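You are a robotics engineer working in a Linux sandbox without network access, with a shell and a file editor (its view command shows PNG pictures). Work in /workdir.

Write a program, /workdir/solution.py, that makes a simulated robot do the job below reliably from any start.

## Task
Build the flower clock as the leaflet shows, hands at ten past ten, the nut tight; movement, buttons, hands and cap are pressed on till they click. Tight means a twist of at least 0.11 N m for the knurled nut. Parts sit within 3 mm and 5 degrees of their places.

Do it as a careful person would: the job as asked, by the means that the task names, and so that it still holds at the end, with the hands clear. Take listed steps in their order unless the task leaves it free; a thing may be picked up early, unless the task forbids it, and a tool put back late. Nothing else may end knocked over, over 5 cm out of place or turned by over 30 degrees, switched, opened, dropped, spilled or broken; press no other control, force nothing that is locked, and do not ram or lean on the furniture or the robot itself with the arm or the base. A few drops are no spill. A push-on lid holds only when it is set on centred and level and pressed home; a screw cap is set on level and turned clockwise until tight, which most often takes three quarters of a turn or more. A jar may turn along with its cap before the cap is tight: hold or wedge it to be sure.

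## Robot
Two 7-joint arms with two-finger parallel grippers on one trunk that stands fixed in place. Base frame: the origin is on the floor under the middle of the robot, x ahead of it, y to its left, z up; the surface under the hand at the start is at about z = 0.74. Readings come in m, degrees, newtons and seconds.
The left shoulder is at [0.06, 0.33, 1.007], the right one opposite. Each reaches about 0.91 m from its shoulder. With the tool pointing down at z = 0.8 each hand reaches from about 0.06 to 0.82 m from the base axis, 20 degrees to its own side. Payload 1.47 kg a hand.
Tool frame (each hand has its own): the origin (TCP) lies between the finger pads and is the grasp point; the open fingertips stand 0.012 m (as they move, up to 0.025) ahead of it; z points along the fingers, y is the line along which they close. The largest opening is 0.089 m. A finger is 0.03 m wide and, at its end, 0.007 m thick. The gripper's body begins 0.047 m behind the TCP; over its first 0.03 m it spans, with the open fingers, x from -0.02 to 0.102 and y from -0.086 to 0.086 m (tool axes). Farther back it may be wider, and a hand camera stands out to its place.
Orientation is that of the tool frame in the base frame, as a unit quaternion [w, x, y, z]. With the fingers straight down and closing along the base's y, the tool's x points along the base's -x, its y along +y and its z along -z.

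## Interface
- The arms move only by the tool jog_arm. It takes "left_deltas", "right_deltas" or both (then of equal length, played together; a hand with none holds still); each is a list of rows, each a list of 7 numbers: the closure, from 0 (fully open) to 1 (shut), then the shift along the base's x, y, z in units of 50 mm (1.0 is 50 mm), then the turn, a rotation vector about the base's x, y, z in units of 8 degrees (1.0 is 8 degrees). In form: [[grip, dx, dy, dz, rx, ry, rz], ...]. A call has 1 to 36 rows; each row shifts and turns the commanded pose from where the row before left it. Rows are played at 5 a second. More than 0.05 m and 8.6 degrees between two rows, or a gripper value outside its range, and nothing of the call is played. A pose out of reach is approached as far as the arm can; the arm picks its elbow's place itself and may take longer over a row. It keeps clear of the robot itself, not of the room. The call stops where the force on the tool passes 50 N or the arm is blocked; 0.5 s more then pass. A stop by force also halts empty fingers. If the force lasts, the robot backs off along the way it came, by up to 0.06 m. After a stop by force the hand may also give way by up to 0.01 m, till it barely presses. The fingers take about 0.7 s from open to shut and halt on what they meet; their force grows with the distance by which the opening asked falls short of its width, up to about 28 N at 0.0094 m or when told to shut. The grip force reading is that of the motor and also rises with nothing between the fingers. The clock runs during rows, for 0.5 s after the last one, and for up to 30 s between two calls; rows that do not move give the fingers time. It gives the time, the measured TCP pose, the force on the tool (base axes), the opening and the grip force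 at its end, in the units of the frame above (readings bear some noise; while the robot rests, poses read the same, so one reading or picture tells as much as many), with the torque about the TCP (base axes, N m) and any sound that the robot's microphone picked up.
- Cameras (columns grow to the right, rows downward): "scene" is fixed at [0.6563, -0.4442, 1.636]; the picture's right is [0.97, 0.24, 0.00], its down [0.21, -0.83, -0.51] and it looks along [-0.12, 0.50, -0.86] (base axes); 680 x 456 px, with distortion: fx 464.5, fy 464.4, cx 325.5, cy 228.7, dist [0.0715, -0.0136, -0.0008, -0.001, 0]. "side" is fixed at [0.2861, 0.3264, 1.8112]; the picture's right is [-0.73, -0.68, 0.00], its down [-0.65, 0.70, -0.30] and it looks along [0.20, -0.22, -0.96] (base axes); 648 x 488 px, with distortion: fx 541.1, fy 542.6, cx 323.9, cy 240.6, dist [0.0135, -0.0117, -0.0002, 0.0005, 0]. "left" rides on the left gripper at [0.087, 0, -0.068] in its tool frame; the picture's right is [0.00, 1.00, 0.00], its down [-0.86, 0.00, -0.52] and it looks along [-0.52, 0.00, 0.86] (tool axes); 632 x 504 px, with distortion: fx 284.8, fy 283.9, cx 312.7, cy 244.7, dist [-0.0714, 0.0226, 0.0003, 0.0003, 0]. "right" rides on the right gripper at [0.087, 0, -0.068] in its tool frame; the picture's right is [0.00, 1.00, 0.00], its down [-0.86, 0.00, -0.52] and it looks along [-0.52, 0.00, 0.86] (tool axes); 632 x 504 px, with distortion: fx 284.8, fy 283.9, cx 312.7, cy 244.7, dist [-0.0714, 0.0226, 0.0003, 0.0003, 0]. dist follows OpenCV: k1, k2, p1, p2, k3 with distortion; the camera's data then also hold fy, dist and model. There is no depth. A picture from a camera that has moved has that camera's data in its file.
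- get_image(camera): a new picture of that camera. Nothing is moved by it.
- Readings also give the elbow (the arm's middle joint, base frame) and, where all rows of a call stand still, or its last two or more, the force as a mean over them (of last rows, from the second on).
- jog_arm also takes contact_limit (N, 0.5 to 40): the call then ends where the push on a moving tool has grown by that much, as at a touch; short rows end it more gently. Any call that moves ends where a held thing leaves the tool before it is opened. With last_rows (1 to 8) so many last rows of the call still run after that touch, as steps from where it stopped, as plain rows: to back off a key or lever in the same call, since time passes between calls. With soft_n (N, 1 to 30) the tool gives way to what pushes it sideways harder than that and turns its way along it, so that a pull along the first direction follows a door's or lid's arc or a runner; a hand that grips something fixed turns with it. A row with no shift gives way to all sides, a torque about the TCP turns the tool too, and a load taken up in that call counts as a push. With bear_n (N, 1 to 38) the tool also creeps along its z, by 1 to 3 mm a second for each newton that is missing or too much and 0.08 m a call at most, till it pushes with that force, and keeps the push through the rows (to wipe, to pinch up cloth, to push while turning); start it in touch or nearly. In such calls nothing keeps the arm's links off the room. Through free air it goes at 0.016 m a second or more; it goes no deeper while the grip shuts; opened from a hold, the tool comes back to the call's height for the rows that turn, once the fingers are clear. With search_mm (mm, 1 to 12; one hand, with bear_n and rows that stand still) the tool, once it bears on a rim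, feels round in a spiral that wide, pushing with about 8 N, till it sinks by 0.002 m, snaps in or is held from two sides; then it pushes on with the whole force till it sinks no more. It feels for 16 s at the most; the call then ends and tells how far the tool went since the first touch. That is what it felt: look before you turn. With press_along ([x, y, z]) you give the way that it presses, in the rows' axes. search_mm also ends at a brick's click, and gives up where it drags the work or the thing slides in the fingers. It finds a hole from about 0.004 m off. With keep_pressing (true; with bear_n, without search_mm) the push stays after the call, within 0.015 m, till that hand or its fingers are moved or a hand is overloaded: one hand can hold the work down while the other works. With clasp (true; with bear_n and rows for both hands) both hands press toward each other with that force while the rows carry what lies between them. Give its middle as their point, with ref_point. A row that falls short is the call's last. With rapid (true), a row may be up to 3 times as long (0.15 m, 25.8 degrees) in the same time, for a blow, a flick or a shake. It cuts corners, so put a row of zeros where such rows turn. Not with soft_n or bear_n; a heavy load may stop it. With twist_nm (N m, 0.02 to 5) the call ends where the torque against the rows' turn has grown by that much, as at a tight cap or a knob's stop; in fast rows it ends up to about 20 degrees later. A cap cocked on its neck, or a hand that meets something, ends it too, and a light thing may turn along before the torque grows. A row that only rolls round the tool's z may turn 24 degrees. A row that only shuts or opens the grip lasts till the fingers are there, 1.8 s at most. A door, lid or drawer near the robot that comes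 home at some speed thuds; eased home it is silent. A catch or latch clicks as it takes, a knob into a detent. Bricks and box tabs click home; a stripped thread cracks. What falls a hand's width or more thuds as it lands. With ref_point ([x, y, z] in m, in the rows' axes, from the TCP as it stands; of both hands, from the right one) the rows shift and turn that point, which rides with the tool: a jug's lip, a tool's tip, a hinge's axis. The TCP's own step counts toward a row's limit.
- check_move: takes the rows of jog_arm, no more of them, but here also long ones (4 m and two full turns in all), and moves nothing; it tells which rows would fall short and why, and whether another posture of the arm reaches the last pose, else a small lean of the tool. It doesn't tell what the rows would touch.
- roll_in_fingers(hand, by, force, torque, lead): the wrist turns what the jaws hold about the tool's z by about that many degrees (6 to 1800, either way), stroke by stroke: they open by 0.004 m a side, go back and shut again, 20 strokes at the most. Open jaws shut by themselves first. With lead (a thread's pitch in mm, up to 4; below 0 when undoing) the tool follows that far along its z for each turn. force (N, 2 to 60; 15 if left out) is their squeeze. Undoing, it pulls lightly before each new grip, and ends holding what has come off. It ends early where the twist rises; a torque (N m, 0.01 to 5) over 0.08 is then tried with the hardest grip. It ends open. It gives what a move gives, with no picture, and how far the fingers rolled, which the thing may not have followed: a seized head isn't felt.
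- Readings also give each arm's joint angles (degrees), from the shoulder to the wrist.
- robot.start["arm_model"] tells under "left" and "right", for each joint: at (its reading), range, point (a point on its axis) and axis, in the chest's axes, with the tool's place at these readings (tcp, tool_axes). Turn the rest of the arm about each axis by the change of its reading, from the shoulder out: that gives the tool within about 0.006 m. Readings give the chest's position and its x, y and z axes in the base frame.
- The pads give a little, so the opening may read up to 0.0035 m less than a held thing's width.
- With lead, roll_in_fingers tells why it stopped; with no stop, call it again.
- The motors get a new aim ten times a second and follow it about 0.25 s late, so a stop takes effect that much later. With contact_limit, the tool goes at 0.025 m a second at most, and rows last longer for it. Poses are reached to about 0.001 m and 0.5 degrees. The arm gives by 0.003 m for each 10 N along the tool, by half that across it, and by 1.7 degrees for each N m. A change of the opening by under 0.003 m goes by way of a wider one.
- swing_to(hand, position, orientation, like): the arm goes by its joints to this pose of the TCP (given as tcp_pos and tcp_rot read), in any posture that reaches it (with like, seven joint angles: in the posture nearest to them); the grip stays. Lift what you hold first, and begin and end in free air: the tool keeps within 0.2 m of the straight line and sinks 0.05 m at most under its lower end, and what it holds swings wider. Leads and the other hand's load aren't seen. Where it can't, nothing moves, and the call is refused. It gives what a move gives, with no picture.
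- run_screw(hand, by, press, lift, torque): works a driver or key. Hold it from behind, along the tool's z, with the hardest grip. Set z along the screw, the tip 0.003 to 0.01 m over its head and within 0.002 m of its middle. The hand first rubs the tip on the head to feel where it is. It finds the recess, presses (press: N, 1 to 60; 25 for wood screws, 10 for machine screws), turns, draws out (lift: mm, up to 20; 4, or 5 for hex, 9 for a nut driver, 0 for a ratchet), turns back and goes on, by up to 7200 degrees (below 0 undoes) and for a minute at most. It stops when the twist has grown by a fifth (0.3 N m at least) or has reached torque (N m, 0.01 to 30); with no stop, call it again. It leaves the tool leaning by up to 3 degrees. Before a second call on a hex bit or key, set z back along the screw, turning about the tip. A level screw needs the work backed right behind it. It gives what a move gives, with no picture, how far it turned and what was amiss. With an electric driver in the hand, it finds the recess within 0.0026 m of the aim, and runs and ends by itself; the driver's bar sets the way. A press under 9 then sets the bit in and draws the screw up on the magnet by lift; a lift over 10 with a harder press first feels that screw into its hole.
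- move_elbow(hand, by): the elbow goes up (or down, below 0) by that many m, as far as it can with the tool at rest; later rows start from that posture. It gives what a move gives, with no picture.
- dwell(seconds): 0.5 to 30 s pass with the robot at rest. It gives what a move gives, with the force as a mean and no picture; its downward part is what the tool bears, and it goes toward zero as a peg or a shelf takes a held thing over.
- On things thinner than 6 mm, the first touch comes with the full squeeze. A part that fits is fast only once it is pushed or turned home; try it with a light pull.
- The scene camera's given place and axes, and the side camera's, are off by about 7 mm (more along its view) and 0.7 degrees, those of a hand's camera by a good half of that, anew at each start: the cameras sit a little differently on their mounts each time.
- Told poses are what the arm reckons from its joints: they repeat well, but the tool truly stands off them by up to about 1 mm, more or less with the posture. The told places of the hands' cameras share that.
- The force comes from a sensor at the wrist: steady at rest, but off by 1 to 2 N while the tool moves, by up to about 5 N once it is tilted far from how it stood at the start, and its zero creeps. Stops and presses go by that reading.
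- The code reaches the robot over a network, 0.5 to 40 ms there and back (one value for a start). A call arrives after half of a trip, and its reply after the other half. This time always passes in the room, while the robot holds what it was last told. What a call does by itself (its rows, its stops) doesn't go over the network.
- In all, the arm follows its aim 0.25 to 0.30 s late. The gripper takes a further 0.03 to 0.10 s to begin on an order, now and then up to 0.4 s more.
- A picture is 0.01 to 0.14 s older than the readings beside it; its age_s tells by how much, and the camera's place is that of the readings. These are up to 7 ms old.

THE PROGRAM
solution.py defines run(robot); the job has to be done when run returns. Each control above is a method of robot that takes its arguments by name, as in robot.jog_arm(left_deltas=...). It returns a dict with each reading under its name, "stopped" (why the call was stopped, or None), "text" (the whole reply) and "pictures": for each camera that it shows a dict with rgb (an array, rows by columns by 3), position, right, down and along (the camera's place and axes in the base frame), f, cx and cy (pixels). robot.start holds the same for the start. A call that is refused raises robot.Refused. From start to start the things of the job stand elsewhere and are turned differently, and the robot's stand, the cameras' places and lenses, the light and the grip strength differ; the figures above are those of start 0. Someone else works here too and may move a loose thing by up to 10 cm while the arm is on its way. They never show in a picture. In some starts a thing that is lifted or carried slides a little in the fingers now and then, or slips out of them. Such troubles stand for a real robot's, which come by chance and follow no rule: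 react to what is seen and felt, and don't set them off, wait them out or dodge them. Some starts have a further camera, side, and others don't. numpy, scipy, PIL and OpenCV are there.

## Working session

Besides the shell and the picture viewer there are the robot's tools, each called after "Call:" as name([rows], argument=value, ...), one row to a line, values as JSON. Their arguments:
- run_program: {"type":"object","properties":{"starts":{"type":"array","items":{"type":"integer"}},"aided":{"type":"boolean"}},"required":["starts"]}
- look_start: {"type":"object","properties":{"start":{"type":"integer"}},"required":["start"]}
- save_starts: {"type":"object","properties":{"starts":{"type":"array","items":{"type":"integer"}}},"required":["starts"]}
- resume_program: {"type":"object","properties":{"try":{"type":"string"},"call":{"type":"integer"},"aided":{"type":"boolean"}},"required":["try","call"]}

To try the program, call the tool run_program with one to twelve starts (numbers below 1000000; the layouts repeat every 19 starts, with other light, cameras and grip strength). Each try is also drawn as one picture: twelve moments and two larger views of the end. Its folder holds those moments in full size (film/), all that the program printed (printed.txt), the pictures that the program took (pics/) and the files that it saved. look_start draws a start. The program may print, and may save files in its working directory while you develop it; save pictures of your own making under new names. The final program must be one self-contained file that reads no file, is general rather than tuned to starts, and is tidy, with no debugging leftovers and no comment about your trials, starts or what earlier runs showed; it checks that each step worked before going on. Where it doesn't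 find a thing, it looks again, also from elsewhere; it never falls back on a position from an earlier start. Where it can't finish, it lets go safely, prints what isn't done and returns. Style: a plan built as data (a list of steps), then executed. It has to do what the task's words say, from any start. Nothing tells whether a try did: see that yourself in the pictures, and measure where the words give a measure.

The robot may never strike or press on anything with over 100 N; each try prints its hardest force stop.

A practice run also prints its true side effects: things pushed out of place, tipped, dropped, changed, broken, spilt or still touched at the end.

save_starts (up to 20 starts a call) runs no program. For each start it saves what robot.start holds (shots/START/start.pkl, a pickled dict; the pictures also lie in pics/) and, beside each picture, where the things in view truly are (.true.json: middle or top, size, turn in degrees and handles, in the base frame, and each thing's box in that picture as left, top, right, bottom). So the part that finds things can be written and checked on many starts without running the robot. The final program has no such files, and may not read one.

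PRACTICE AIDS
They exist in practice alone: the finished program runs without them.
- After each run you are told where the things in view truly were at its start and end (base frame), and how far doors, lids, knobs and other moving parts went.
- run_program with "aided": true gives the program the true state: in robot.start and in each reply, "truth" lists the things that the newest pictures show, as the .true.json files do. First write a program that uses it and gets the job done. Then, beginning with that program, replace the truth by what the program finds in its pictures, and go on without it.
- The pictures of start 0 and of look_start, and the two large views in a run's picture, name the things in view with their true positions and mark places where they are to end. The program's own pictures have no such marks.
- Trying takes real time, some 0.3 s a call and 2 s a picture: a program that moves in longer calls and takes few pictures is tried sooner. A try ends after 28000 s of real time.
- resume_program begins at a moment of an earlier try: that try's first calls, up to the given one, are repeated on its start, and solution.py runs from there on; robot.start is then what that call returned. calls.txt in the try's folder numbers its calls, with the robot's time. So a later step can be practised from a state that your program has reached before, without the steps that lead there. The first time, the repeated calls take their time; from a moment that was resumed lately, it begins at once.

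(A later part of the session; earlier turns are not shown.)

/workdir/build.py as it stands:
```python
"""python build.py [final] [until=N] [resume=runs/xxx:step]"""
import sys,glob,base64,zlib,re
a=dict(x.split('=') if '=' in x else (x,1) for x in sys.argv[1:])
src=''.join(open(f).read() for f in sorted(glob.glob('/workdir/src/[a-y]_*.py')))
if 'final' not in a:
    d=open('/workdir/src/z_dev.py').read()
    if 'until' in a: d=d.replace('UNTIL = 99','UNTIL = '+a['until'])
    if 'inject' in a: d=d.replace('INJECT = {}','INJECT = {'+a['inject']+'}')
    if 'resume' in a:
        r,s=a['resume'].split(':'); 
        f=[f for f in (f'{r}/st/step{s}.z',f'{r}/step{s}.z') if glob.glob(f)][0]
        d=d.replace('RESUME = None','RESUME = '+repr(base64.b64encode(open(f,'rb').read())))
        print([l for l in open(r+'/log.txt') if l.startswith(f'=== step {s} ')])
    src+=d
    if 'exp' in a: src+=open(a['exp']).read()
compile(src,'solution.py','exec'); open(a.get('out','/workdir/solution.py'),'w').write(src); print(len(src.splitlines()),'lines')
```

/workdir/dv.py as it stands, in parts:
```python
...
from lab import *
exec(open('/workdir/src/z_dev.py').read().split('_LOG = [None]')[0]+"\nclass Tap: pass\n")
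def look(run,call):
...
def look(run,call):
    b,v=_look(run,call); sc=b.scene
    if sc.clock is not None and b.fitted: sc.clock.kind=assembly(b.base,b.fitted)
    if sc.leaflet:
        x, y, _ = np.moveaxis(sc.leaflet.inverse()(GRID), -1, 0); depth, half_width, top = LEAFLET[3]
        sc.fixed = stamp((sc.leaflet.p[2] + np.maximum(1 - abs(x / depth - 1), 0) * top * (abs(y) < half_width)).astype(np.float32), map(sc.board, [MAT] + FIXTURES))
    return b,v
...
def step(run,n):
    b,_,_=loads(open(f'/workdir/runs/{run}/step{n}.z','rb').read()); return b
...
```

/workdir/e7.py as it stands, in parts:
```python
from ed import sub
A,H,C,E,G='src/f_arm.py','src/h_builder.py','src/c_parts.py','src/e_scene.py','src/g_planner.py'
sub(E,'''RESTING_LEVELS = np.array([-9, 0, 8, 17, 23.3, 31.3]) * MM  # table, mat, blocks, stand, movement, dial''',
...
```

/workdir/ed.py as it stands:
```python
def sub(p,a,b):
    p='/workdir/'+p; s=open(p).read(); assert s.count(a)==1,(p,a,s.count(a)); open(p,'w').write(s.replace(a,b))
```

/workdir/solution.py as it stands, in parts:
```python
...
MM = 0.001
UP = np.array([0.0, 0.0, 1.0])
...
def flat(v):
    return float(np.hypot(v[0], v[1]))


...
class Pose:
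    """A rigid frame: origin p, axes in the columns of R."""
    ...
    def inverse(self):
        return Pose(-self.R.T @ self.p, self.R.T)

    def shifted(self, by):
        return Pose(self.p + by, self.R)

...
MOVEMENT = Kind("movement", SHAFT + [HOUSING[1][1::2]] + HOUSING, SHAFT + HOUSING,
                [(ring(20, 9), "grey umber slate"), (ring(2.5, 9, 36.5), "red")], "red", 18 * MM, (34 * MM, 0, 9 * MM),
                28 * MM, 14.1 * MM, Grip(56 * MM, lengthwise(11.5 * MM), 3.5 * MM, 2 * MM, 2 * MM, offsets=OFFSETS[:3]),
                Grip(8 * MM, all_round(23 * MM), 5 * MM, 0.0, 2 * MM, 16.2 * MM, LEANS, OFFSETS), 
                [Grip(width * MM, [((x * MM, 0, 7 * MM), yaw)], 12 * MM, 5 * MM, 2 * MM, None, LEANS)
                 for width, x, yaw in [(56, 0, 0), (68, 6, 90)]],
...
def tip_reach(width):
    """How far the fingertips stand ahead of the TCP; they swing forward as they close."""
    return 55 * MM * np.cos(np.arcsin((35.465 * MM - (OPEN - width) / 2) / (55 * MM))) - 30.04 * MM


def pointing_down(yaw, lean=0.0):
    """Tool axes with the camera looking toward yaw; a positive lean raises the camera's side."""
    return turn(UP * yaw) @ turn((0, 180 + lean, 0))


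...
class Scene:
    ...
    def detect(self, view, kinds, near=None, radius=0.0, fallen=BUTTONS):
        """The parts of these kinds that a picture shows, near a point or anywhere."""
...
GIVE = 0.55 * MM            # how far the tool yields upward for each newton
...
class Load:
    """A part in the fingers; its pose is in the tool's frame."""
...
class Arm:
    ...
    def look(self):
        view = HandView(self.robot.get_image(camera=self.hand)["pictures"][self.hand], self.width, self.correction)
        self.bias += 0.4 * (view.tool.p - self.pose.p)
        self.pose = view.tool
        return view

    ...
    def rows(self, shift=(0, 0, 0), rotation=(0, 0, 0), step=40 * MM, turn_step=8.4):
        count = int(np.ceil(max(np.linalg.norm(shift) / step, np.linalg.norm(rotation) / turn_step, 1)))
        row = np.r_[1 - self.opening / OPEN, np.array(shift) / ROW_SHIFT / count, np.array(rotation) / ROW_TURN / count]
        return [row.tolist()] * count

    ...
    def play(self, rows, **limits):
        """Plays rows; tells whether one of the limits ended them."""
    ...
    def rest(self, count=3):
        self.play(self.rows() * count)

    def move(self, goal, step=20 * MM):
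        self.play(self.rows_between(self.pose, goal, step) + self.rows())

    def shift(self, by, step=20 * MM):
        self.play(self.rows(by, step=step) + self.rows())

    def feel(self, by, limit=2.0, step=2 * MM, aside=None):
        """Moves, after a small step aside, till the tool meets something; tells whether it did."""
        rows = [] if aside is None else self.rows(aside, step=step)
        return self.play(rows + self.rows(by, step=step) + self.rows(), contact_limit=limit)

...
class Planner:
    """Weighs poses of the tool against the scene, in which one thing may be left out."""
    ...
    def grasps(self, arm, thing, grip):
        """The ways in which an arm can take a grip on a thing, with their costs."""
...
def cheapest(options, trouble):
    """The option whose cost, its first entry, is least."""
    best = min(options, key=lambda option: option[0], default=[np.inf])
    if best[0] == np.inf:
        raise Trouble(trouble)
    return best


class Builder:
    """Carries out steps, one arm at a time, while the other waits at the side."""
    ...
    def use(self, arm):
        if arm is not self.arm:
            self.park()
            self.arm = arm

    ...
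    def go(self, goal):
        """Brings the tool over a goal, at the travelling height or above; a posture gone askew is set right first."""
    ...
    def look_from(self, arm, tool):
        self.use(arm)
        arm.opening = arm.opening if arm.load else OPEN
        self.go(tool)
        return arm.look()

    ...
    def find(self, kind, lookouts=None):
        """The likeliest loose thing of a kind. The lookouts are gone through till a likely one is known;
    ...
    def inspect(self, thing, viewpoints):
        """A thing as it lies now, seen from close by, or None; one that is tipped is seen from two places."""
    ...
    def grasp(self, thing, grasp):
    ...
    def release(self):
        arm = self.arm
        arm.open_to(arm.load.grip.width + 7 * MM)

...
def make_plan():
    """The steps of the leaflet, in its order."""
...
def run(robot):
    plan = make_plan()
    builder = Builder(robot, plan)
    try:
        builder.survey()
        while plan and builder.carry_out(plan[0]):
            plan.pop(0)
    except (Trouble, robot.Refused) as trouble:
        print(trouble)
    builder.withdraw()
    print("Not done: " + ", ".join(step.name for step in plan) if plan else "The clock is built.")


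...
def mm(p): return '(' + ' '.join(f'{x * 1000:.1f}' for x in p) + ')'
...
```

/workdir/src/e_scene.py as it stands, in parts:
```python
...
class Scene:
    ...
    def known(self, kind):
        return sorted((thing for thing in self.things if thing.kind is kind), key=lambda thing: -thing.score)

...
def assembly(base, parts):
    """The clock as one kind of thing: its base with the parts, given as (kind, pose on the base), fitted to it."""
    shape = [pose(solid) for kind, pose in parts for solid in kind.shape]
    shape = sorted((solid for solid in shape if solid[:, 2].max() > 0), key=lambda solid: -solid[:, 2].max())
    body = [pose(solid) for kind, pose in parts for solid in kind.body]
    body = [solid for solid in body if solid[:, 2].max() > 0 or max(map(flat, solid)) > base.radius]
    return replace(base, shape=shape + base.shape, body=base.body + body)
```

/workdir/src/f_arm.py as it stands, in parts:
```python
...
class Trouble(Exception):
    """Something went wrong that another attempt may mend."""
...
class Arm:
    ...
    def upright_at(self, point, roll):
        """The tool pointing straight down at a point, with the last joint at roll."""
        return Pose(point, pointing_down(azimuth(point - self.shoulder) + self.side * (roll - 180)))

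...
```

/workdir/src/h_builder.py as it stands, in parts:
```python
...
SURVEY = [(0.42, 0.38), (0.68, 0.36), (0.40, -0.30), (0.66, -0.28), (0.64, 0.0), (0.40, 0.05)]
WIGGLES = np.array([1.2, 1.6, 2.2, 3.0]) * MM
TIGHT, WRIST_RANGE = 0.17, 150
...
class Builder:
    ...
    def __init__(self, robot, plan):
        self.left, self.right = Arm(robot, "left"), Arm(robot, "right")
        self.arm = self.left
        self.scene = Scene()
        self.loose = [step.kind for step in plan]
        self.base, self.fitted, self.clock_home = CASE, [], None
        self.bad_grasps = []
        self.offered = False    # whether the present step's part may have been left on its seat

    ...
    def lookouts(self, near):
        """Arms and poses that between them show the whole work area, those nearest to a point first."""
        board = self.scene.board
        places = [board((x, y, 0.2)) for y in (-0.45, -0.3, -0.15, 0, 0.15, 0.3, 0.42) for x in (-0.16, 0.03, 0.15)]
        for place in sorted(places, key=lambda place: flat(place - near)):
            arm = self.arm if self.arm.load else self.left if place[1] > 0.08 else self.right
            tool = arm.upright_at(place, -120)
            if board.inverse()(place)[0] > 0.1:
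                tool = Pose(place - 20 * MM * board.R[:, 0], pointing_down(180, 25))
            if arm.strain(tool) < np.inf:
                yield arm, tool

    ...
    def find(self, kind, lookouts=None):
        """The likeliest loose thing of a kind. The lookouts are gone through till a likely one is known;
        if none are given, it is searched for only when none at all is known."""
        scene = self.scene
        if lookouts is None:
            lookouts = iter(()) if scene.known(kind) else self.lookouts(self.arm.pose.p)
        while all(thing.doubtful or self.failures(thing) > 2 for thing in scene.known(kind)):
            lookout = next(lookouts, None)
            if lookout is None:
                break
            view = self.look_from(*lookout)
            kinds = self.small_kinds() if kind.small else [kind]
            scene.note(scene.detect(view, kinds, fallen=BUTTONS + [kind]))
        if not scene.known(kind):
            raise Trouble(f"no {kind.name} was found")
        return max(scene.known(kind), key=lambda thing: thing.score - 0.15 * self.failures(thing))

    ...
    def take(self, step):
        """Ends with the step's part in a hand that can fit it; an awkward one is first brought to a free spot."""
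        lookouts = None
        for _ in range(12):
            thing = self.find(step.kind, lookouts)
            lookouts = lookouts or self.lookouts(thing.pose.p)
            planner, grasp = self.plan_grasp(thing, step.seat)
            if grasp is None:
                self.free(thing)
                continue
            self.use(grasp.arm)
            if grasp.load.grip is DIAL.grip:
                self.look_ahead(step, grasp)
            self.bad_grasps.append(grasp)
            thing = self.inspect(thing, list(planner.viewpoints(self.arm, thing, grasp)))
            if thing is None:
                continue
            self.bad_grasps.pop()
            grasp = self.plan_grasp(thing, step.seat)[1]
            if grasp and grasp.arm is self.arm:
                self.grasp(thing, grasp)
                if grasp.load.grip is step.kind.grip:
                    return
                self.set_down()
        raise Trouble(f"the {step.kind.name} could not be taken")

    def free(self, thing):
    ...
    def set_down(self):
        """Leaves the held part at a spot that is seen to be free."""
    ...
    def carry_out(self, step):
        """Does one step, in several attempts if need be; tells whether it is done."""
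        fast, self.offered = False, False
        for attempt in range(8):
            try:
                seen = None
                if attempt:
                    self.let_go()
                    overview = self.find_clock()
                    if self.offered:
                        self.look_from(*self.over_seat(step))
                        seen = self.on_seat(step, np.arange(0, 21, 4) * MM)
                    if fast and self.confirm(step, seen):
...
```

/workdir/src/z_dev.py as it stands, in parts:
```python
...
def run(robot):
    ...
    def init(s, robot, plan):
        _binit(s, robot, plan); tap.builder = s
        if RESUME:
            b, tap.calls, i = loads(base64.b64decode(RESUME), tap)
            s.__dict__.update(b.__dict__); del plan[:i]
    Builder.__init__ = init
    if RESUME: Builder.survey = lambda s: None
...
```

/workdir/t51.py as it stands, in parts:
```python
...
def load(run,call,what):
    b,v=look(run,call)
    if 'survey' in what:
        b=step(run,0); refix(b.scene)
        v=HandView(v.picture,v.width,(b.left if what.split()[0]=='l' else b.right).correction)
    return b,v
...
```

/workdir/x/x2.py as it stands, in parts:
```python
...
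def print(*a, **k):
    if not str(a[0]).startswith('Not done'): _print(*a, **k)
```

```bash
cd /workdir && PYTHONPATH=. python - <<'E'
import ed
f='src/h_builder.py'
ed.sub(f,'''WIGGLES = ''','''SEARCH_ROLLS = (-120, 60, -30)  # each search for a missing part looks from another side
WIGGLES = ''')
ed.sub(f,'''        self.offered = False    # whether''','''        self.searches = 0       # that have failed in the present step
        self.offered = False    # whether''')
ed.sub(f,'''            tool = arm.upright_at(place, -120)''','''            tool = arm.upright_at(place, SEARCH_ROLLS[self.searches % len(SEARCH_ROLLS)])''')
ed.sub(f,'''        if not scene.known(kind):
            raise Trouble(f"no''','''        if not scene.known(kind):
            self.searches += 1
            raise Trouble(f"no''')
ed.sub(f,'''                self.set_down()
        raise Trouble(f"the {step.kind.name} could''','''                self.set_down()
        self.searches += 1
        raise Trouble(f"the {step.kind.name} could''')
ed.sub(f,'''        fast, self.offered = False, False
        for attempt in range(8):
            try:''','''        fast, self.offered, self.searches = False, False, 0
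        for attempt in range(8):
            if self.searches == len(SEARCH_ROLLS):
                break
            try:''')
ed.sub('dv.py',"    if sc.clock is not None and b.fitted:","    b.searches=0\n    if sc.clock is not None and b.fitted:")
ed.sub('src/z_dev.py',"s.__dict__.update(b.__dict__); del plan[:i]","s.__dict__.update(b.__dict__); del plan[:i]\n            if s.fitted: s.scene.clock.kind = assembly(s.base, s.fitted)")
E
python build.py && (time python t57.py 021 022 2>&1 | tail -8) 2>&1 | cut -c1-200
```

```text
2076 lines
022_start20 7s d2 c2 mv [0.95, 0.92, 0.88] close [0.84] missing {} extra {'rubber washer': 1}
022_start21 9s d3 c1 mv [0.89, 0.92, 0.89] close [0.73] missing {'pink button': 1} extra {}
022_start22 8s d1 c2 mv [0.9, 0.98, 0.94, 0.93] close [0.84] missing {} extra {}
022_start23 9s d2 c2 mv [0.88, 0.94, 0.91] close [0.77] missing {} extra {'rubber washer': 3}
022_start24 10s d2 c3 mv [0.8, 0.85, 0.92, 0.85] close [0.78] missing {} extra {}
022_start26 9s d2 c2 mv [0.87, 0.94, 0.89] close [0.74] missing {} extra {'rubber washer': 1}
022_start27 9s d2 c2 mv [0.81, 0.85, 0.92, 0.8] close [0.8] missing {} extra {'rubber washer': 1}
022_start28 10s d3 c3 mv [0.91, 0.93, 0.94] close [0.75] missing {} extra {}

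real	1m42.352s
user	3m2.848s
sys	0m1.305s
```

```bash
cd /workdir && (timeout 500 python fake.py 10 2>&1 | tail -4 | cut -c1-250) ; grep -n "def \|class " fake.py | head -30
```

```text
blue button at 11: no blue button was found
Not done: blue button at 11, hour hand, minute hand, cap
sim 1091s real 118s cpu 116s calls 695 pics 181 0:29 1:37 2:20 3:36 4:124 5:26 6:52 7:26 8:43 9:26 10:23 11:30 12:26 13:32 14:79 15:30 16:415!
fast 12 thread -0.08
6:def truth(s):
11:def rgb(n):
14:class Refused(Exception): pass
15:class Fake:
17:    def __init__(s):
41:    def reply(s,stopped=None,heard=None):
48:    def seat(s,t):
54:    def ground(s,t,pts):
56:    def pen(s,a,P):
66:    def drop(s,a):
72:    def jog_arm(s,left_deltas=None,right_deltas=None,contact_limit=None,twist_nm=None,**k):
107:    def swing_to(s,hand,position,orientation,like):
109:    def get_image(s,camera):
115:        def fill(x,c):
118:        def big(x,c,n=12):
124:        def draw(t):
```

```bash
cd /workdir && tail -22 fake.py | cut -c1-200; ls -t */log.txt /tmp/*/log.txt v/*/log.txt 2>/dev/null | head -3; f=$(ls -t log.txt */log.txt /tmp/*/log.txt v/*/log.txt 2>/dev/null | head -1); grep -A400 "=== step 16" $f | grep -E "plan_grasp|inspect " | head; grep -A30 "survey" $f | grep "blue"; grep -h "plan_grasp.*button (8[5-9][0-9]\|plan_grasp.*button (9[0-9][0-9]" runs/02[12]_*/log.txt | cut -c1-170 | sort | uniq | head
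```

```text
            for i in range(n):
                for j in range(n): fill(s.board(box(X[i:i+2,0]*1000+[-.3,.3],X[j:j+2,1]*1000+[-.3,.3],(lo[2]*1000,hi[2]*1000))),c)
        big(box((210,375),(-215,215),(-9,)),(240,240,240),5); big(MAT,MAT_RGB); big(RAIL,(130,150,190),4)
        for x in FIXTURES[1:]: fill(s.board(x),(140,140,140))
        def draw(t):
            k=t.kind; base=rgb(k.paint[0][1])
            for i,x in enumerate(k.shape[::-1]):
                hole=np.ptp(x[:,2])==0 and np.ptp(x[:,0])<.0095 and k is not DIAL and len(x)>10
                if hole and t.pose.R[:,2]@(C.p-t.pose.p)<0: continue
                c=base*(.4 if hole else [.85,1.15,1.0][i%3]) if k is not DIAL else base if i==0 else rgb('red') if x is DIAL_PRINT[0] else base*.6
                if k is CASE and any(x is y for y in HANGER): c=rgb('brass')*(.5 if x is HANGER[0] else 1)
                if k is MOVEMENT: c=rgb('red') if x is HOUSING[0] else (170,170,170) if any(x is y for y in SHAFT) else np.full(3,[50,50,80][i%3])
                fill(t.pose(x),c)
            if k in BUTTONS and t.pose.R[:,2]@(C.p-t.middle)>0: fill(t.pose(k.paint[1][0]*(1.4,1.4,1)),rgb(k.paint[1][1]))
        held=a['held'] and a['held'][0]
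        for t in sorted(s.things,key=lambda t:t.pose.p[2]):
            if t is not held: draw(t)
        for i,x in enumerate(both_sides(FINGER,a['w'])[::-1]): fill(a['pose'](x),np.full(3,[20,60,100][i%3]))
        if held: draw(held)
        pic['rgb']=np.clip(im+rng.normal(0,1,im.shape),0,255).astype(np.uint8); s.n=getattr(s,'n',0)+1; cv2.imwrite(f'{s.n:03d}.jpg',pic['rgb'][...,::-1])
        return dict(pictures={camera:pic})
F=Fake(); print("true board",F.board.p); run(F); print('fast',len(F.fast),'thread',round(F.thread*1000,2))
/tmp/fake10/log.txt
/tmp/fake8/log.txt
/tmp/fake3/log.txt
   plan_grasp 0.3s: blue button (646.8 -201.5 758.0) y-0.0 t0.0 s0.93: right grip (645.8 -201.8 788.2) yaw -165 lean 24 in(-11.3 -0.0 28.0) ground True play 0.006
   inspect 0.7s: blue button (646.8 -201.5 758.0) y-0.0 t0.0 s0.93 -> blue button (644.6 -201.2 758.1) y0.0 t0.0 s1.00
   plan_grasp 0.3s: blue button (644.6 -201.2 758.1) y0.0 t0.0 s1.00: right grip (643.6 -201.5 788.2) yaw -165 lean 24 in(-11.3 0.0 28.0) ground True play 0.006
   plan_grasp 0.3s: blue button (644.6 -201.2 758.1) y0.0 t0.0 s1.00: right grip (643.7 -200.7 788.3) yaw 150 lean 24 in(-11.3 0.0 28.0) ground True play 0.006
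   inspect 0.6s: blue button (644.6 -201.2 758.1) y0.0 t0.0 s1.00 -> blue button (642.3 -202.1 750.1) y-0.0 t0.0 s0.82
   plan_grasp 1.3s: blue button (642.3 -202.1 750.1) y-0.0 t0.0 s0.82: None
   plan_grasp 1.3s: blue button (642.3 -202.1 750.1) y-0.0 t0.0 s0.82: None
   plan_grasp 0.3s: blue button (644.9 -201.3 758.1) y-0.0 t0.0 s0.95: right grip (643.9 -201.0 788.2) yaw 165 lean 24 in(-11.3 0.0 27.9) ground True play 0.006
   inspect 0.8s: blue button (644.9 -201.3 758.1) y-0.0 t0.0 s0.95 -> blue button (642.3 -202.0 750.2) y0.0 t0.0 s0.81
   plan_grasp 1.3s: blue button (642.3 -202.0 750.2) y0.0 t0.0 s0.81: None
      blue button (638.6 -195.4 758.1) y0.0 t0.0 s1.00
      blue button (562.5 13.1 750.1) y0.0 t0.0 s0.80
      blue button (429.1 76.7 750.1) y-0.0 t0.0 s0.86
   plan_grasp 0.1s: purple button (894.5 -256.5 739.9) y0.0 t0.0 s0.75: right CARRY (888.4 -256.5 768.7) yaw -180 lean 36 in(-12.0 0.0 26.9) ground False play 0.006
   plan_grasp 0.2s: purple button (892.6 -254.6 739.7) y0.0 t4.7 s0.75: right CARRY (886.8 -256.9 769.8) yaw 180 lean 36 in(-12.7 0.1 27.9) ground True play 0.006
```

```bash
cd /workdir && cat > x/x3.py <<'E'

def tr(tap, *names):
    return [(t['centre'], t['tilt']) for t in getattr(tap, 'truth', []) if any(n in t['name'] for n in names)]
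def see(s, kind, near, yaw):
    v = s.look_from(s.arm, Pose(near + UP * 90 * MM, pointing_down(yaw)))
    ts = s.scene.detect(v, [kind], near, 0.06)
    return ts[0] if ts else None
def put(s, y):
    arm = s.arm; B = s.scene.board
    tool = Pose(B((-.11, y, 0)), arm.pose.R); tool = tool.shifted(-tool.R @ arm.load.pose.p)
    s.go(tool); arm.move(tool.shifted(UP * 12 * MM)); arm.feel(-UP * 16 * MM); s.release()
def _exp(s, step):
    tap = s.left.robot; P = make_plan(); B = s.scene.board
    m = s.scene.known(MOVEMENT)[0].pose.p; key = min({(.658, -.259): 0, (.524, -.182): 1, (.669, -.035): 28, (.56, -.232): 18}.items(), key=lambda i: flat(m[:2] - i[0]))[1]
    st = P[1] if key in (28, 18) else P[3]; kind = st.kind; y = 0.095; w = kind.grip.width
    s.use(s.left); t = s.find(kind); g = cheapest(Planner(s.scene, t).grasps(s.arm, t, kind.grip), '')[1]
    t = s.inspect(t, [(0, g.tool)]); s.grasp(t, cheapest(Planner(s.scene, t).grasps(s.arm, t, kind.grip), '')[1])
    put(s, y); arm = s.arm; near = B((-.11, y, 0))
    trials = [(45, 0, 180), (45, 3, 180), (35, 1, 180), (25, 1, 180), (45, 1, 160), (45, 1, 170)] if key in (0, 28) else [(45, 1, 195), (55, 1, 180), (35, 3, 165), (20, 3, 180), (35, 0, 190), (30, 6, 180)]
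    for lean, press, yaw in trials:
        try:
            t = see(s, kind, near, 180)
            if not t: print('lost', tr(tap, kind.name)); return False
            R = pointing_down(yaw, lean); tool = Pose(t.pose.p + UP * 0.8 * MM - R @ (-15 * MM, 0, tip_reach(w) - 1.5 * MM), R); arm.opening = w + 6 * MM
            s.go(tool); arm.move(tool.shifted(UP * 10 * MM)); f0 = arm.push; arm.feel(-UP * 14 * MM, aside=(tool.p - arm.pose.p) * (1, 1, 0)); dz = (arm.pose.p - tool.p)
            if press: arm.shift(arm.downward * GIVE * press)
            arm.opening = w * 0.924 - 3 * MM; arm.play(arm.rows() * 2); ws = f'{arm.width * 1e3:.1f}/{arm.squeeze}/F{arm.push - f0:.1f}'
            try: arm.shift(UP * 15 * MM, step=5 * MM); s.go(arm.pose); arm.rest(3)
            except Trouble as e: ws += ' left'
            arm.look(); print(kind.name[:5], lean, press, yaw, mm(dz), ws, f'-> {arm.width*1e3:.1f}/{arm.squeeze}', tr(tap, kind.name)); near = t.pose.p
            if arm.squeeze > 0.8:
                arm.load = Load(kind, replace(kind.grip, width=arm.width), tool.inverse() * Pose(t.pose.p)); put(s, y); near = B((-.11, y, 0))
        except Trouble as e: print(kind.name, e); s.arm.load = None
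    raise Trouble('end')
Builder.carry_out = _exp
Builder.withdraw = lambda s: None
_pl = make_plan
E
python build.py exp=x/x3.py; sed -i 's/print("Not done: " + ", ".join(step.name for step in plan) if plan else "The clock is built.")/pass/' solution.py
```

```text
2113 lines
```

Call:
run_program(starts=[0,1,18,28], aided=true)

```text
start 0: the program ran to its end; ended at 153 s after 94 calls; force stops 0; side effects: none; picture: runs/029_start0/film.png
truly, at the start (base frame, m): rubber washer middle [0.432, 0.265, 0.758], turned -90.0 degrees; brass washer middle [0.492, 0.265, 0.758], turned -90.0 degrees; clock dial middle [0.552, 0.42, 0.774], turned -55.0 degrees; clock movement middle [0.658, -0.259, 0.774], turned -93.0 degrees; knurled nut middle [0.552, 0.265, 0.753], turned -90.0 degrees; purple flower button middle [0.674, -0.039, 0.754], turned -77.0 degrees; yellow flower button middle [0.667, -0.097, 0.754], turned 104.0 degrees; pink flower button middle [0.394, 0.033, 0.754], turned -69.0 degrees; blue flower button middle [0.567, -0.044, 0.754], turned -13.0 degrees; purple flower button middle [0.46, -0.256, 0.754], turned 133.0 degrees; yellow flower button middle [0.531, -0.297, 0.754], turned 160.0 degrees; pink flower button middle [0.401, -0.023, 0.754], turned 151.0 degrees; blue flower button middle [0.623, -0.069, 0.754], turned -20.0 degrees; purple flower button middle [0.401, -0.199, 0.754], turned -38.0 degrees; yellow flower button middle [0.485, -0.186, 0.754], turned 83.0 degrees; pink flower button middle [0.576, -0.222, 0.754], turned -10.0 degrees
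truly, at the end (base frame, m): rubber washer middle [0.432, 0.265, 0.758], turned -90.0 degrees; brass washer middle [0.442, 0.217, 0.75], turned -82.0 degrees; clock dial middle [0.552, 0.42, 0.774], turned -55.0 degrees; clock movement middle [0.658, -0.259, 0.774], turned -93.0 degrees; knurled nut middle [0.552, 0.265, 0.753], turned -90.0 degrees; purple flower button middle [0.674, -0.039, 0.754], turned -77.0 degrees; yellow flower button middle [0.667, -0.097, 0.754], turned 104.0 degrees; pink flower button middle [0.394, 0.033, 0.754], turned -69.0 degrees; blue flower button middle [0.567, -0.044, 0.754], turned -13.0 degrees; purple flower button middle [0.46, -0.256, 0.754], turned 133.0 degrees; yellow flower button middle [0.531, -0.297, 0.754], turned 160.0 degrees; pink flower button middle [0.401, -0.023, 0.754], turned 151.0 degrees; blue flower button middle [0.623, -0.069, 0.754], turned -20.0 degrees; purple flower button middle [0.401, -0.199, 0.754], turned -38.0 degrees; yellow flower button middle [0.485, -0.186, 0.754], turned 83.0 degrees; pink flower button middle [0.576, -0.222, 0.754], turned -10.0 degrees
brass washer stopped in row 2 (left hand): the held thing left the tool; the commanded pose is now the measured one
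brass 45 3 180 (0.1 -0.2 1.0) 19.9/5.2/F5.7 left -> 17.6/0.1 [([0.449, 0.221, 0.75], 0)]
brass 35 1 180 (-0.3 0.0 1.0) 20.8/7.3/F2.5 left -> 17.6/0.1 [([0.45, 0.22, 0.75], 0)]
brass 25 1 180 (-0.0 -0.0 1.0) 18.1/1.1/F4.3 left -> 17.2/0.0 [([0.45, 0.221, 0.75], 0)]
brass 45 1 160 (-0.0 0.7 0.8) 20.4/5.1/F0.7 -> 20.4/5.1 [([0.45, 0.222, 0.815], 0)]
brass 45 1 170 (-0.1 0.4 0.9) 20.4/5.6/F2.9 -> 20.4/5.6 [([0.443, 0.217, 0.816], 0)]
end
sim 153s real 320s cpu 18s calls 94 pics 20

start 1: the program ran to its end; ended at 152 s after 92 calls; force stops 0; side effects: none; picture: runs/029_start1/film.png
truly, at the start (base frame, m): rubber washer middle [0.482, 0.165, 0.758], turned -90.0 degrees; brass washer middle [0.542, 0.165, 0.758], turned -90.0 degrees; clock dial middle [0.602, 0.32, 0.774], turned -55.0 degrees; clock movement middle [0.524, -0.182, 0.774], turned -62.0 degrees; knurled nut middle [0.602, 0.165, 0.753], turned -90.0 degrees; purple flower button middle [0.611, -0.122, 0.754], turned 149.0 degrees; yellow flower button middle [0.596, -0.358, 0.754], turned -14.0 degrees; pink flower button middle [0.557, -0.407, 0.751], turned 175.0 degrees; blue flower button middle [0.462, -0.048, 0.754], turned -156.0 degrees; purple flower button middle [0.412, -0.148, 0.745], turned 36.0 degrees; yellow flower button middle [0.41, -0.301, 0.745], turned 73.0 degrees; pink flower button middle [0.451, -0.307, 0.754], turned 90.0 degrees; blue flower button middle [0.503, -0.391, 0.754], turned -125.0 degrees; purple flower button middle [0.437, -0.361, 0.751], turned 59.0 degrees; yellow flower button middle [0.548, -0.32, 0.754], turned -159.0 degrees; pink flower button middle [0.53, -0.26, 0.754], turned 110.0 degrees
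truly, at the end (base frame, m): rubber washer middle [0.482, 0.165, 0.758], turned -90.0 degrees; brass washer middle [0.497, 0.118, 0.75], turned -90.0 degrees; clock dial middle [0.602, 0.32, 0.774], turned -55.0 degrees; clock movement middle [0.524, -0.182, 0.774], turned -62.0 degrees; knurled nut middle [0.602, 0.165, 0.753], turned -90.0 degrees; purple flower button middle [0.611, -0.122, 0.754], turned 149.0 degrees; yellow flower button middle [0.596, -0.358, 0.754], turned -14.0 degrees; pink flower button middle [0.557, -0.407, 0.75], turned 178.0 degrees; blue flower button middle [0.462, -0.048, 0.754], turned -156.0 degrees; purple flower button middle [0.412, -0.148, 0.745], turned 36.0 degrees; yellow flower button middle [0.41, -0.301, 0.745], turned 73.0 degrees; pink flower button middle [0.451, -0.307, 0.754], turned 90.0 degrees; blue flower button middle [0.503, -0.391, 0.754], turned -125.0 degrees; purple flower button middle [0.436, -0.361, 0.751], turned 59.0 degrees; yellow flower button middle [0.548, -0.32, 0.754], turned -159.0 degrees; pink flower button middle [0.53, -0.26, 0.754], turned 110.0 degrees
brass 45 1 195 (0.4 -0.1 0.8) 20.5/9.5/F3.0 -> 20.5/9.3 [([0.491, 0.116, 0.816], 0)]
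brass 55 1 180 (-0.2 -0.5 0.5) 17.7/2.8/F2.2 left -> 17.3/0.0 [([0.497, 0.116, 0.75], 0)]
brass 35 3 165 (0.1 0.6 1.0) 20.5/9.3/F3.8 left -> 20.0/0.6 [([0.496, 0.117, 0.75], 0)]
brass 20 3 180 (0.6 -1.0 1.3) 15.2/0.8/F6.4 left -> 17.3/0.1 [([0.496, 0.118, 0.75], 0)]
brass 35 0 190 (0.2 -0.8 1.3) 14.7/0.2/F3.4 -> 16.8/0.0 [([0.496, 0.117, 0.75], 0)]
brass 30 6 180 (-0.7 -0.1 0.8) 19.6/6.9/F8.6 left -> 18.9/0.0 [([0.497, 0.118, 0.75], 0)]
end
sim 152s real 307s cpu 18s calls 92 pics 21

start 18: the program ran to its end; ended at 171 s after 108 calls; force stops 0; side effects: none; picture: runs/029_start18/film.png
truly, at the start (base frame, m): rubber washer middle [0.482, 0.165, 0.758], turned -90.0 degrees; brass washer middle [0.542, 0.165, 0.758], turned -90.0 degrees; clock dial middle [0.602, 0.32, 0.774], turned -55.0 degrees; clock movement middle [0.56, -0.232, 0.774], turned -21.0 degrees; knurled nut middle [0.602, 0.165, 0.753], turned -90.0 degrees; purple flower button middle [0.658, -0.386, 0.754], turned -73.0 degrees; yellow flower button middle [0.436, -0.108, 0.751], turned -63.0 degrees; pink flower button middle [0.527, -0.152, 0.754], turned -116.0 degrees; blue flower button middle [0.4, -0.315, 0.745], turned 116.0 degrees; purple flower button middle [0.663, -0.209, 0.754], turned -46.0 degrees; yellow flower button middle [0.4, -0.377, 0.745], turned 54.0 degrees; pink flower button middle [0.637, -0.088, 0.754], turned -2.0 degrees; blue flower button middle [0.825, -0.252, 0.745], turned -15.0 degrees; purple flower button middle [0.734, -0.149, 0.754], turned -27.0 degrees; yellow flower button middle [0.778, -0.252, 0.745], turned -149.0 degrees; pink flower button middle [0.452, -0.021, 0.754], turned 143.0 degrees
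truly, at the end (base frame, m): rubber washer middle [0.493, 0.112, 0.75], turned -106.0 degrees; brass washer middle [0.542, 0.165, 0.758], turned -90.0 degrees; clock dial middle [0.602, 0.32, 0.774], turned -55.0 degrees; clock movement middle [0.56, -0.232, 0.774], turned -21.0 degrees; knurled nut middle [0.602, 0.165, 0.753], turned -90.0 degrees; purple flower button middle [0.658, -0.386, 0.754], turned -73.0 degrees; yellow flower button middle [0.436, -0.108, 0.751], turned -62.0 degrees; pink flower button middle [0.527, -0.152, 0.754], turned -116.0 degrees; blue flower button middle [0.4, -0.315, 0.745], turned 116.0 degrees; purple flower button middle [0.663, -0.209, 0.754], turned -46.0 degrees; yellow flower button middle [0.4, -0.377, 0.745], turned 54.0 degrees; pink flower button middle [0.637, -0.088, 0.754], turned -2.0 degrees; blue flower button middle [0.825, -0.252, 0.745], turned -15.0 degrees; purple flower button middle [0.734, -0.149, 0.754], turned -27.0 degrees; yellow flower button middle [0.778, -0.252, 0.745], turned -149.0 degrees; pink flower button middle [0.452, -0.021, 0.754], turned 143.0 degrees
rubbe 45 1 195 (-0.6 -0.2 -0.1) 24.3/9.9/F2.6 -> 24.3/9.9 [([0.494, 0.112, 0.816], 0)]
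rubbe 55 1 180 (0.3 0.4 -0.4) 25.8/16.6/F3.2 -> 25.8/16.3 [([0.493, 0.112, 0.818], 0)]
rubbe 35 3 165 (-0.2 -0.7 0.1) 24.3/8.8/F4.3 left -> 23.9/0.1 [([0.493, 0.113, 0.75], 0)]
rubbe 20 3 180 (0.8 0.0 0.2) 22.8/4.5/F4.2 left -> 20.5/0.0 [([0.488, 0.114, 0.75], 0)]
rubbe 35 0 190 (0.2 -0.0 0.3) 23.9/7.9/F0.3 -> 23.9/8.0 [([0.485, 0.114, 0.816], 1)]
rubbe 30 6 180 (0.3 -0.7 0.2) 24.3/7.6/F9.4 -> 23.9/7.1 [([0.489, 0.111, 0.816], 0)]
end
sim 171s real 340s cpu 18s calls 108 pics 21

start 28: the program ran to its end; ended at 181 s after 112 calls; force stops 0; side effects: none; picture: runs/029_start28/film.png
truly, at the start (base frame, m): rubber washer middle [0.432, 0.315, 0.758], turned -90.0 degrees; brass washer middle [0.492, 0.315, 0.758], turned -90.0 degrees; clock dial middle [0.552, 0.47, 0.774], turned -55.0 degrees; clock movement middle [0.669, -0.035, 0.774], turned -103.0 degrees; knurled nut middle [0.415, 0.195, 0.753], turned 0.0 degrees; purple flower button middle [0.469, -0.256, 0.752], turned 9.0 degrees; yellow flower button middle [0.359, -0.265, 0.745], turned 74.0 degrees; pink flower button middle [0.615, 0.027, 0.754], turned 0.0 degrees; blue flower button middle [0.549, -0.01, 0.754], turned -58.0 degrees; purple flower button middle [0.642, -0.219, 0.754], turned 133.0 degrees; yellow flower button middle [0.587, -0.174, 0.754], turned -127.0 degrees; pink flower button middle [0.402, -0.135, 0.754], turned 6.0 degrees; blue flower button middle [0.414, 0.065, 0.754], turned 115.0 degrees; purple flower button middle [0.442, -0.202, 0.754], turned 53.0 degrees; yellow flower button middle [0.418, 0.133, 0.754], turned -148.0 degrees; pink flower button middle [0.758, -0.12, 0.745], turned -85.0 degrees
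truly, at the end (base frame, m): rubber washer middle [0.442, 0.267, 0.75], turned -126.0 degrees; brass washer middle [0.492, 0.315, 0.758], turned -90.0 degrees; clock dial middle [0.552, 0.47, 0.774], turned -55.0 degrees; clock movement middle [0.669, -0.035, 0.774], turned -103.0 degrees; knurled nut middle [0.415, 0.195, 0.753], turned 0.0 degrees; purple flower button middle [0.469, -0.256, 0.752], turned 9.0 degrees; yellow flower button middle [0.359, -0.265, 0.745], turned 74.0 degrees; pink flower button middle [0.615, 0.027, 0.754], turned 0.0 degrees; blue flower button middle [0.549, -0.01, 0.754], turned -58.0 degrees; purple flower button middle [0.642, -0.219, 0.754], turned 133.0 degrees; yellow flower button middle [0.587, -0.174, 0.754], turned -127.0 degrees; pink flower button middle [0.402, -0.135, 0.754], turned 6.0 degrees; blue flower button middle [0.414, 0.065, 0.754], turned 115.0 degrees; purple flower button middle [0.442, -0.202, 0.754], turned 53.0 degrees; yellow flower button middle [0.418, 0.133, 0.754], turned -148.0 degrees; pink flower button middle [0.758, -0.12, 0.745], turned -85.0 degrees
rubbe 45 0 180 (-0.0 -0.7 0.6) 26.1/11.6/F0.6 -> 26.1/11.6 [([0.443, 0.267, 0.817], 1)]
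rubbe 45 3 180 (-0.0 -0.2 0.5) 26.1/12.3/F5.3 -> 26.1/12.0 [([0.442, 0.267, 0.816], 0)]
rubbe 35 1 180 (0.1 0.1 1.0) 21.1/1.3/F3.0 left -> 20.5/0.1 [([0.442, 0.267, 0.75], 0)]
rubbe 25 1 180 (0.6 0.1 1.0) 21.5/0.4/F4.4 -> 21.1/0.2 [([0.432, 0.266, 0.75], 0)]
rubbe 45 1 160 (-0.4 0.1 0.7) 24.4/7.4/F2.9 -> 24.4/7.1 [([0.431, 0.266, 0.816], 0)]
rubbe 45 1 170 (-0.7 -0.4 0.7) 24.1/7.7/F3.9 -> 24.1/7.6 [([0.442, 0.266, 0.816], 0)]
end
sim 181s real 349s cpu 17s calls 112 pics 21
```

```bash
cd /workdir && ls && wc -l src/* && cat build.py
```

```text
L
__pycache__
build.py
dev.py
dims.py
dv.py
e1.py
e2.py
e3.py
e4.py
e5.py
e6.py
e7.py
e8.py
e9.py
ed.py
fake.py
fitdev.py
geo.py
lab.py
mont.py
pics
runs
shots
solution.py
src
start0
t1.py
t10.py
t11.py
t12.py
t13.py
t14.py
t15.py
t16.py
t17.py
t18.py
t19.py
t2.py
t20.py
t21.py
t22.py
t23.py
t24.py
t25.py
t26.py
t27.py
t28.py
t29.py
t3.py
t30.py
t31.py
t32.py
t33.py
t34.py
t4.py
t40.py
t41.py
t42.py
t43.py
t5.py
t50.py
t51.py
t52.py
t53.py
t54.py
t55.py
t56.py
t57.py
t58.py
t59.py
t6.py
t60.py
t61.py
t62.py
t63.py
t7.py
t70.py
t71.py
t72.py
t73.py
t74.py
t75.py
t8.py
t80.py
t81.py
t82.py
t83.py
t84.py
t85.py
t86.py
t87.py
t88.py
t9.py
v
x
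   104 src/a_head.py
   211 src/b_view.py
   178 src/c_parts.py
    73 src/d_gripper.py
   355 src/e_scene.py
   221 src/f_arm.py
   148 src/g_planner.py
   600 src/h_builder.py
    48 src/i_plan.py
   138 src/z_dev.py
  2076 total
"""python build.py [final] [until=N] [resume=runs/xxx:step]"""
import sys,glob,base64,zlib,re
a=dict(x.split('=') if '=' in x else (x,1) for x in sys.argv[1:])
src=''.join(open(f).read() for f in sorted(glob.glob('/workdir/src/[a-y]_*.py')))
if 'final' not in a:
    d=open('/workdir/src/z_dev.py').read()
    if 'until' in a: d=d.replace('UNTIL = 99','UNTIL = '+a['until'])
    if 'inject' in a: d=d.replace('INJECT = {}','INJECT = {'+a['inject']+'}')
    if 'resume' in a:
        r,s=a['resume'].split(':'); 
        f=[f for f in (f'{r}/st/step{s}.z',f'{r}/step{s}.z') if glob.glob(f)][0]
        d=d.replace('RESUME = None','RESUME = '+repr(base64.b64encode(open(f,'rb').read())))
        print([l for l in open(r+'/log.txt') if l.startswith(f'=== step {s} ')])
    src+=d
    if 'exp' in a: src+=open(a['exp']).read()
compile(src,'solution.py','exec'); open(a.get('out','/workdir/solution.py'),'w').write(src); print(len(src.splitlines()),'lines')
```

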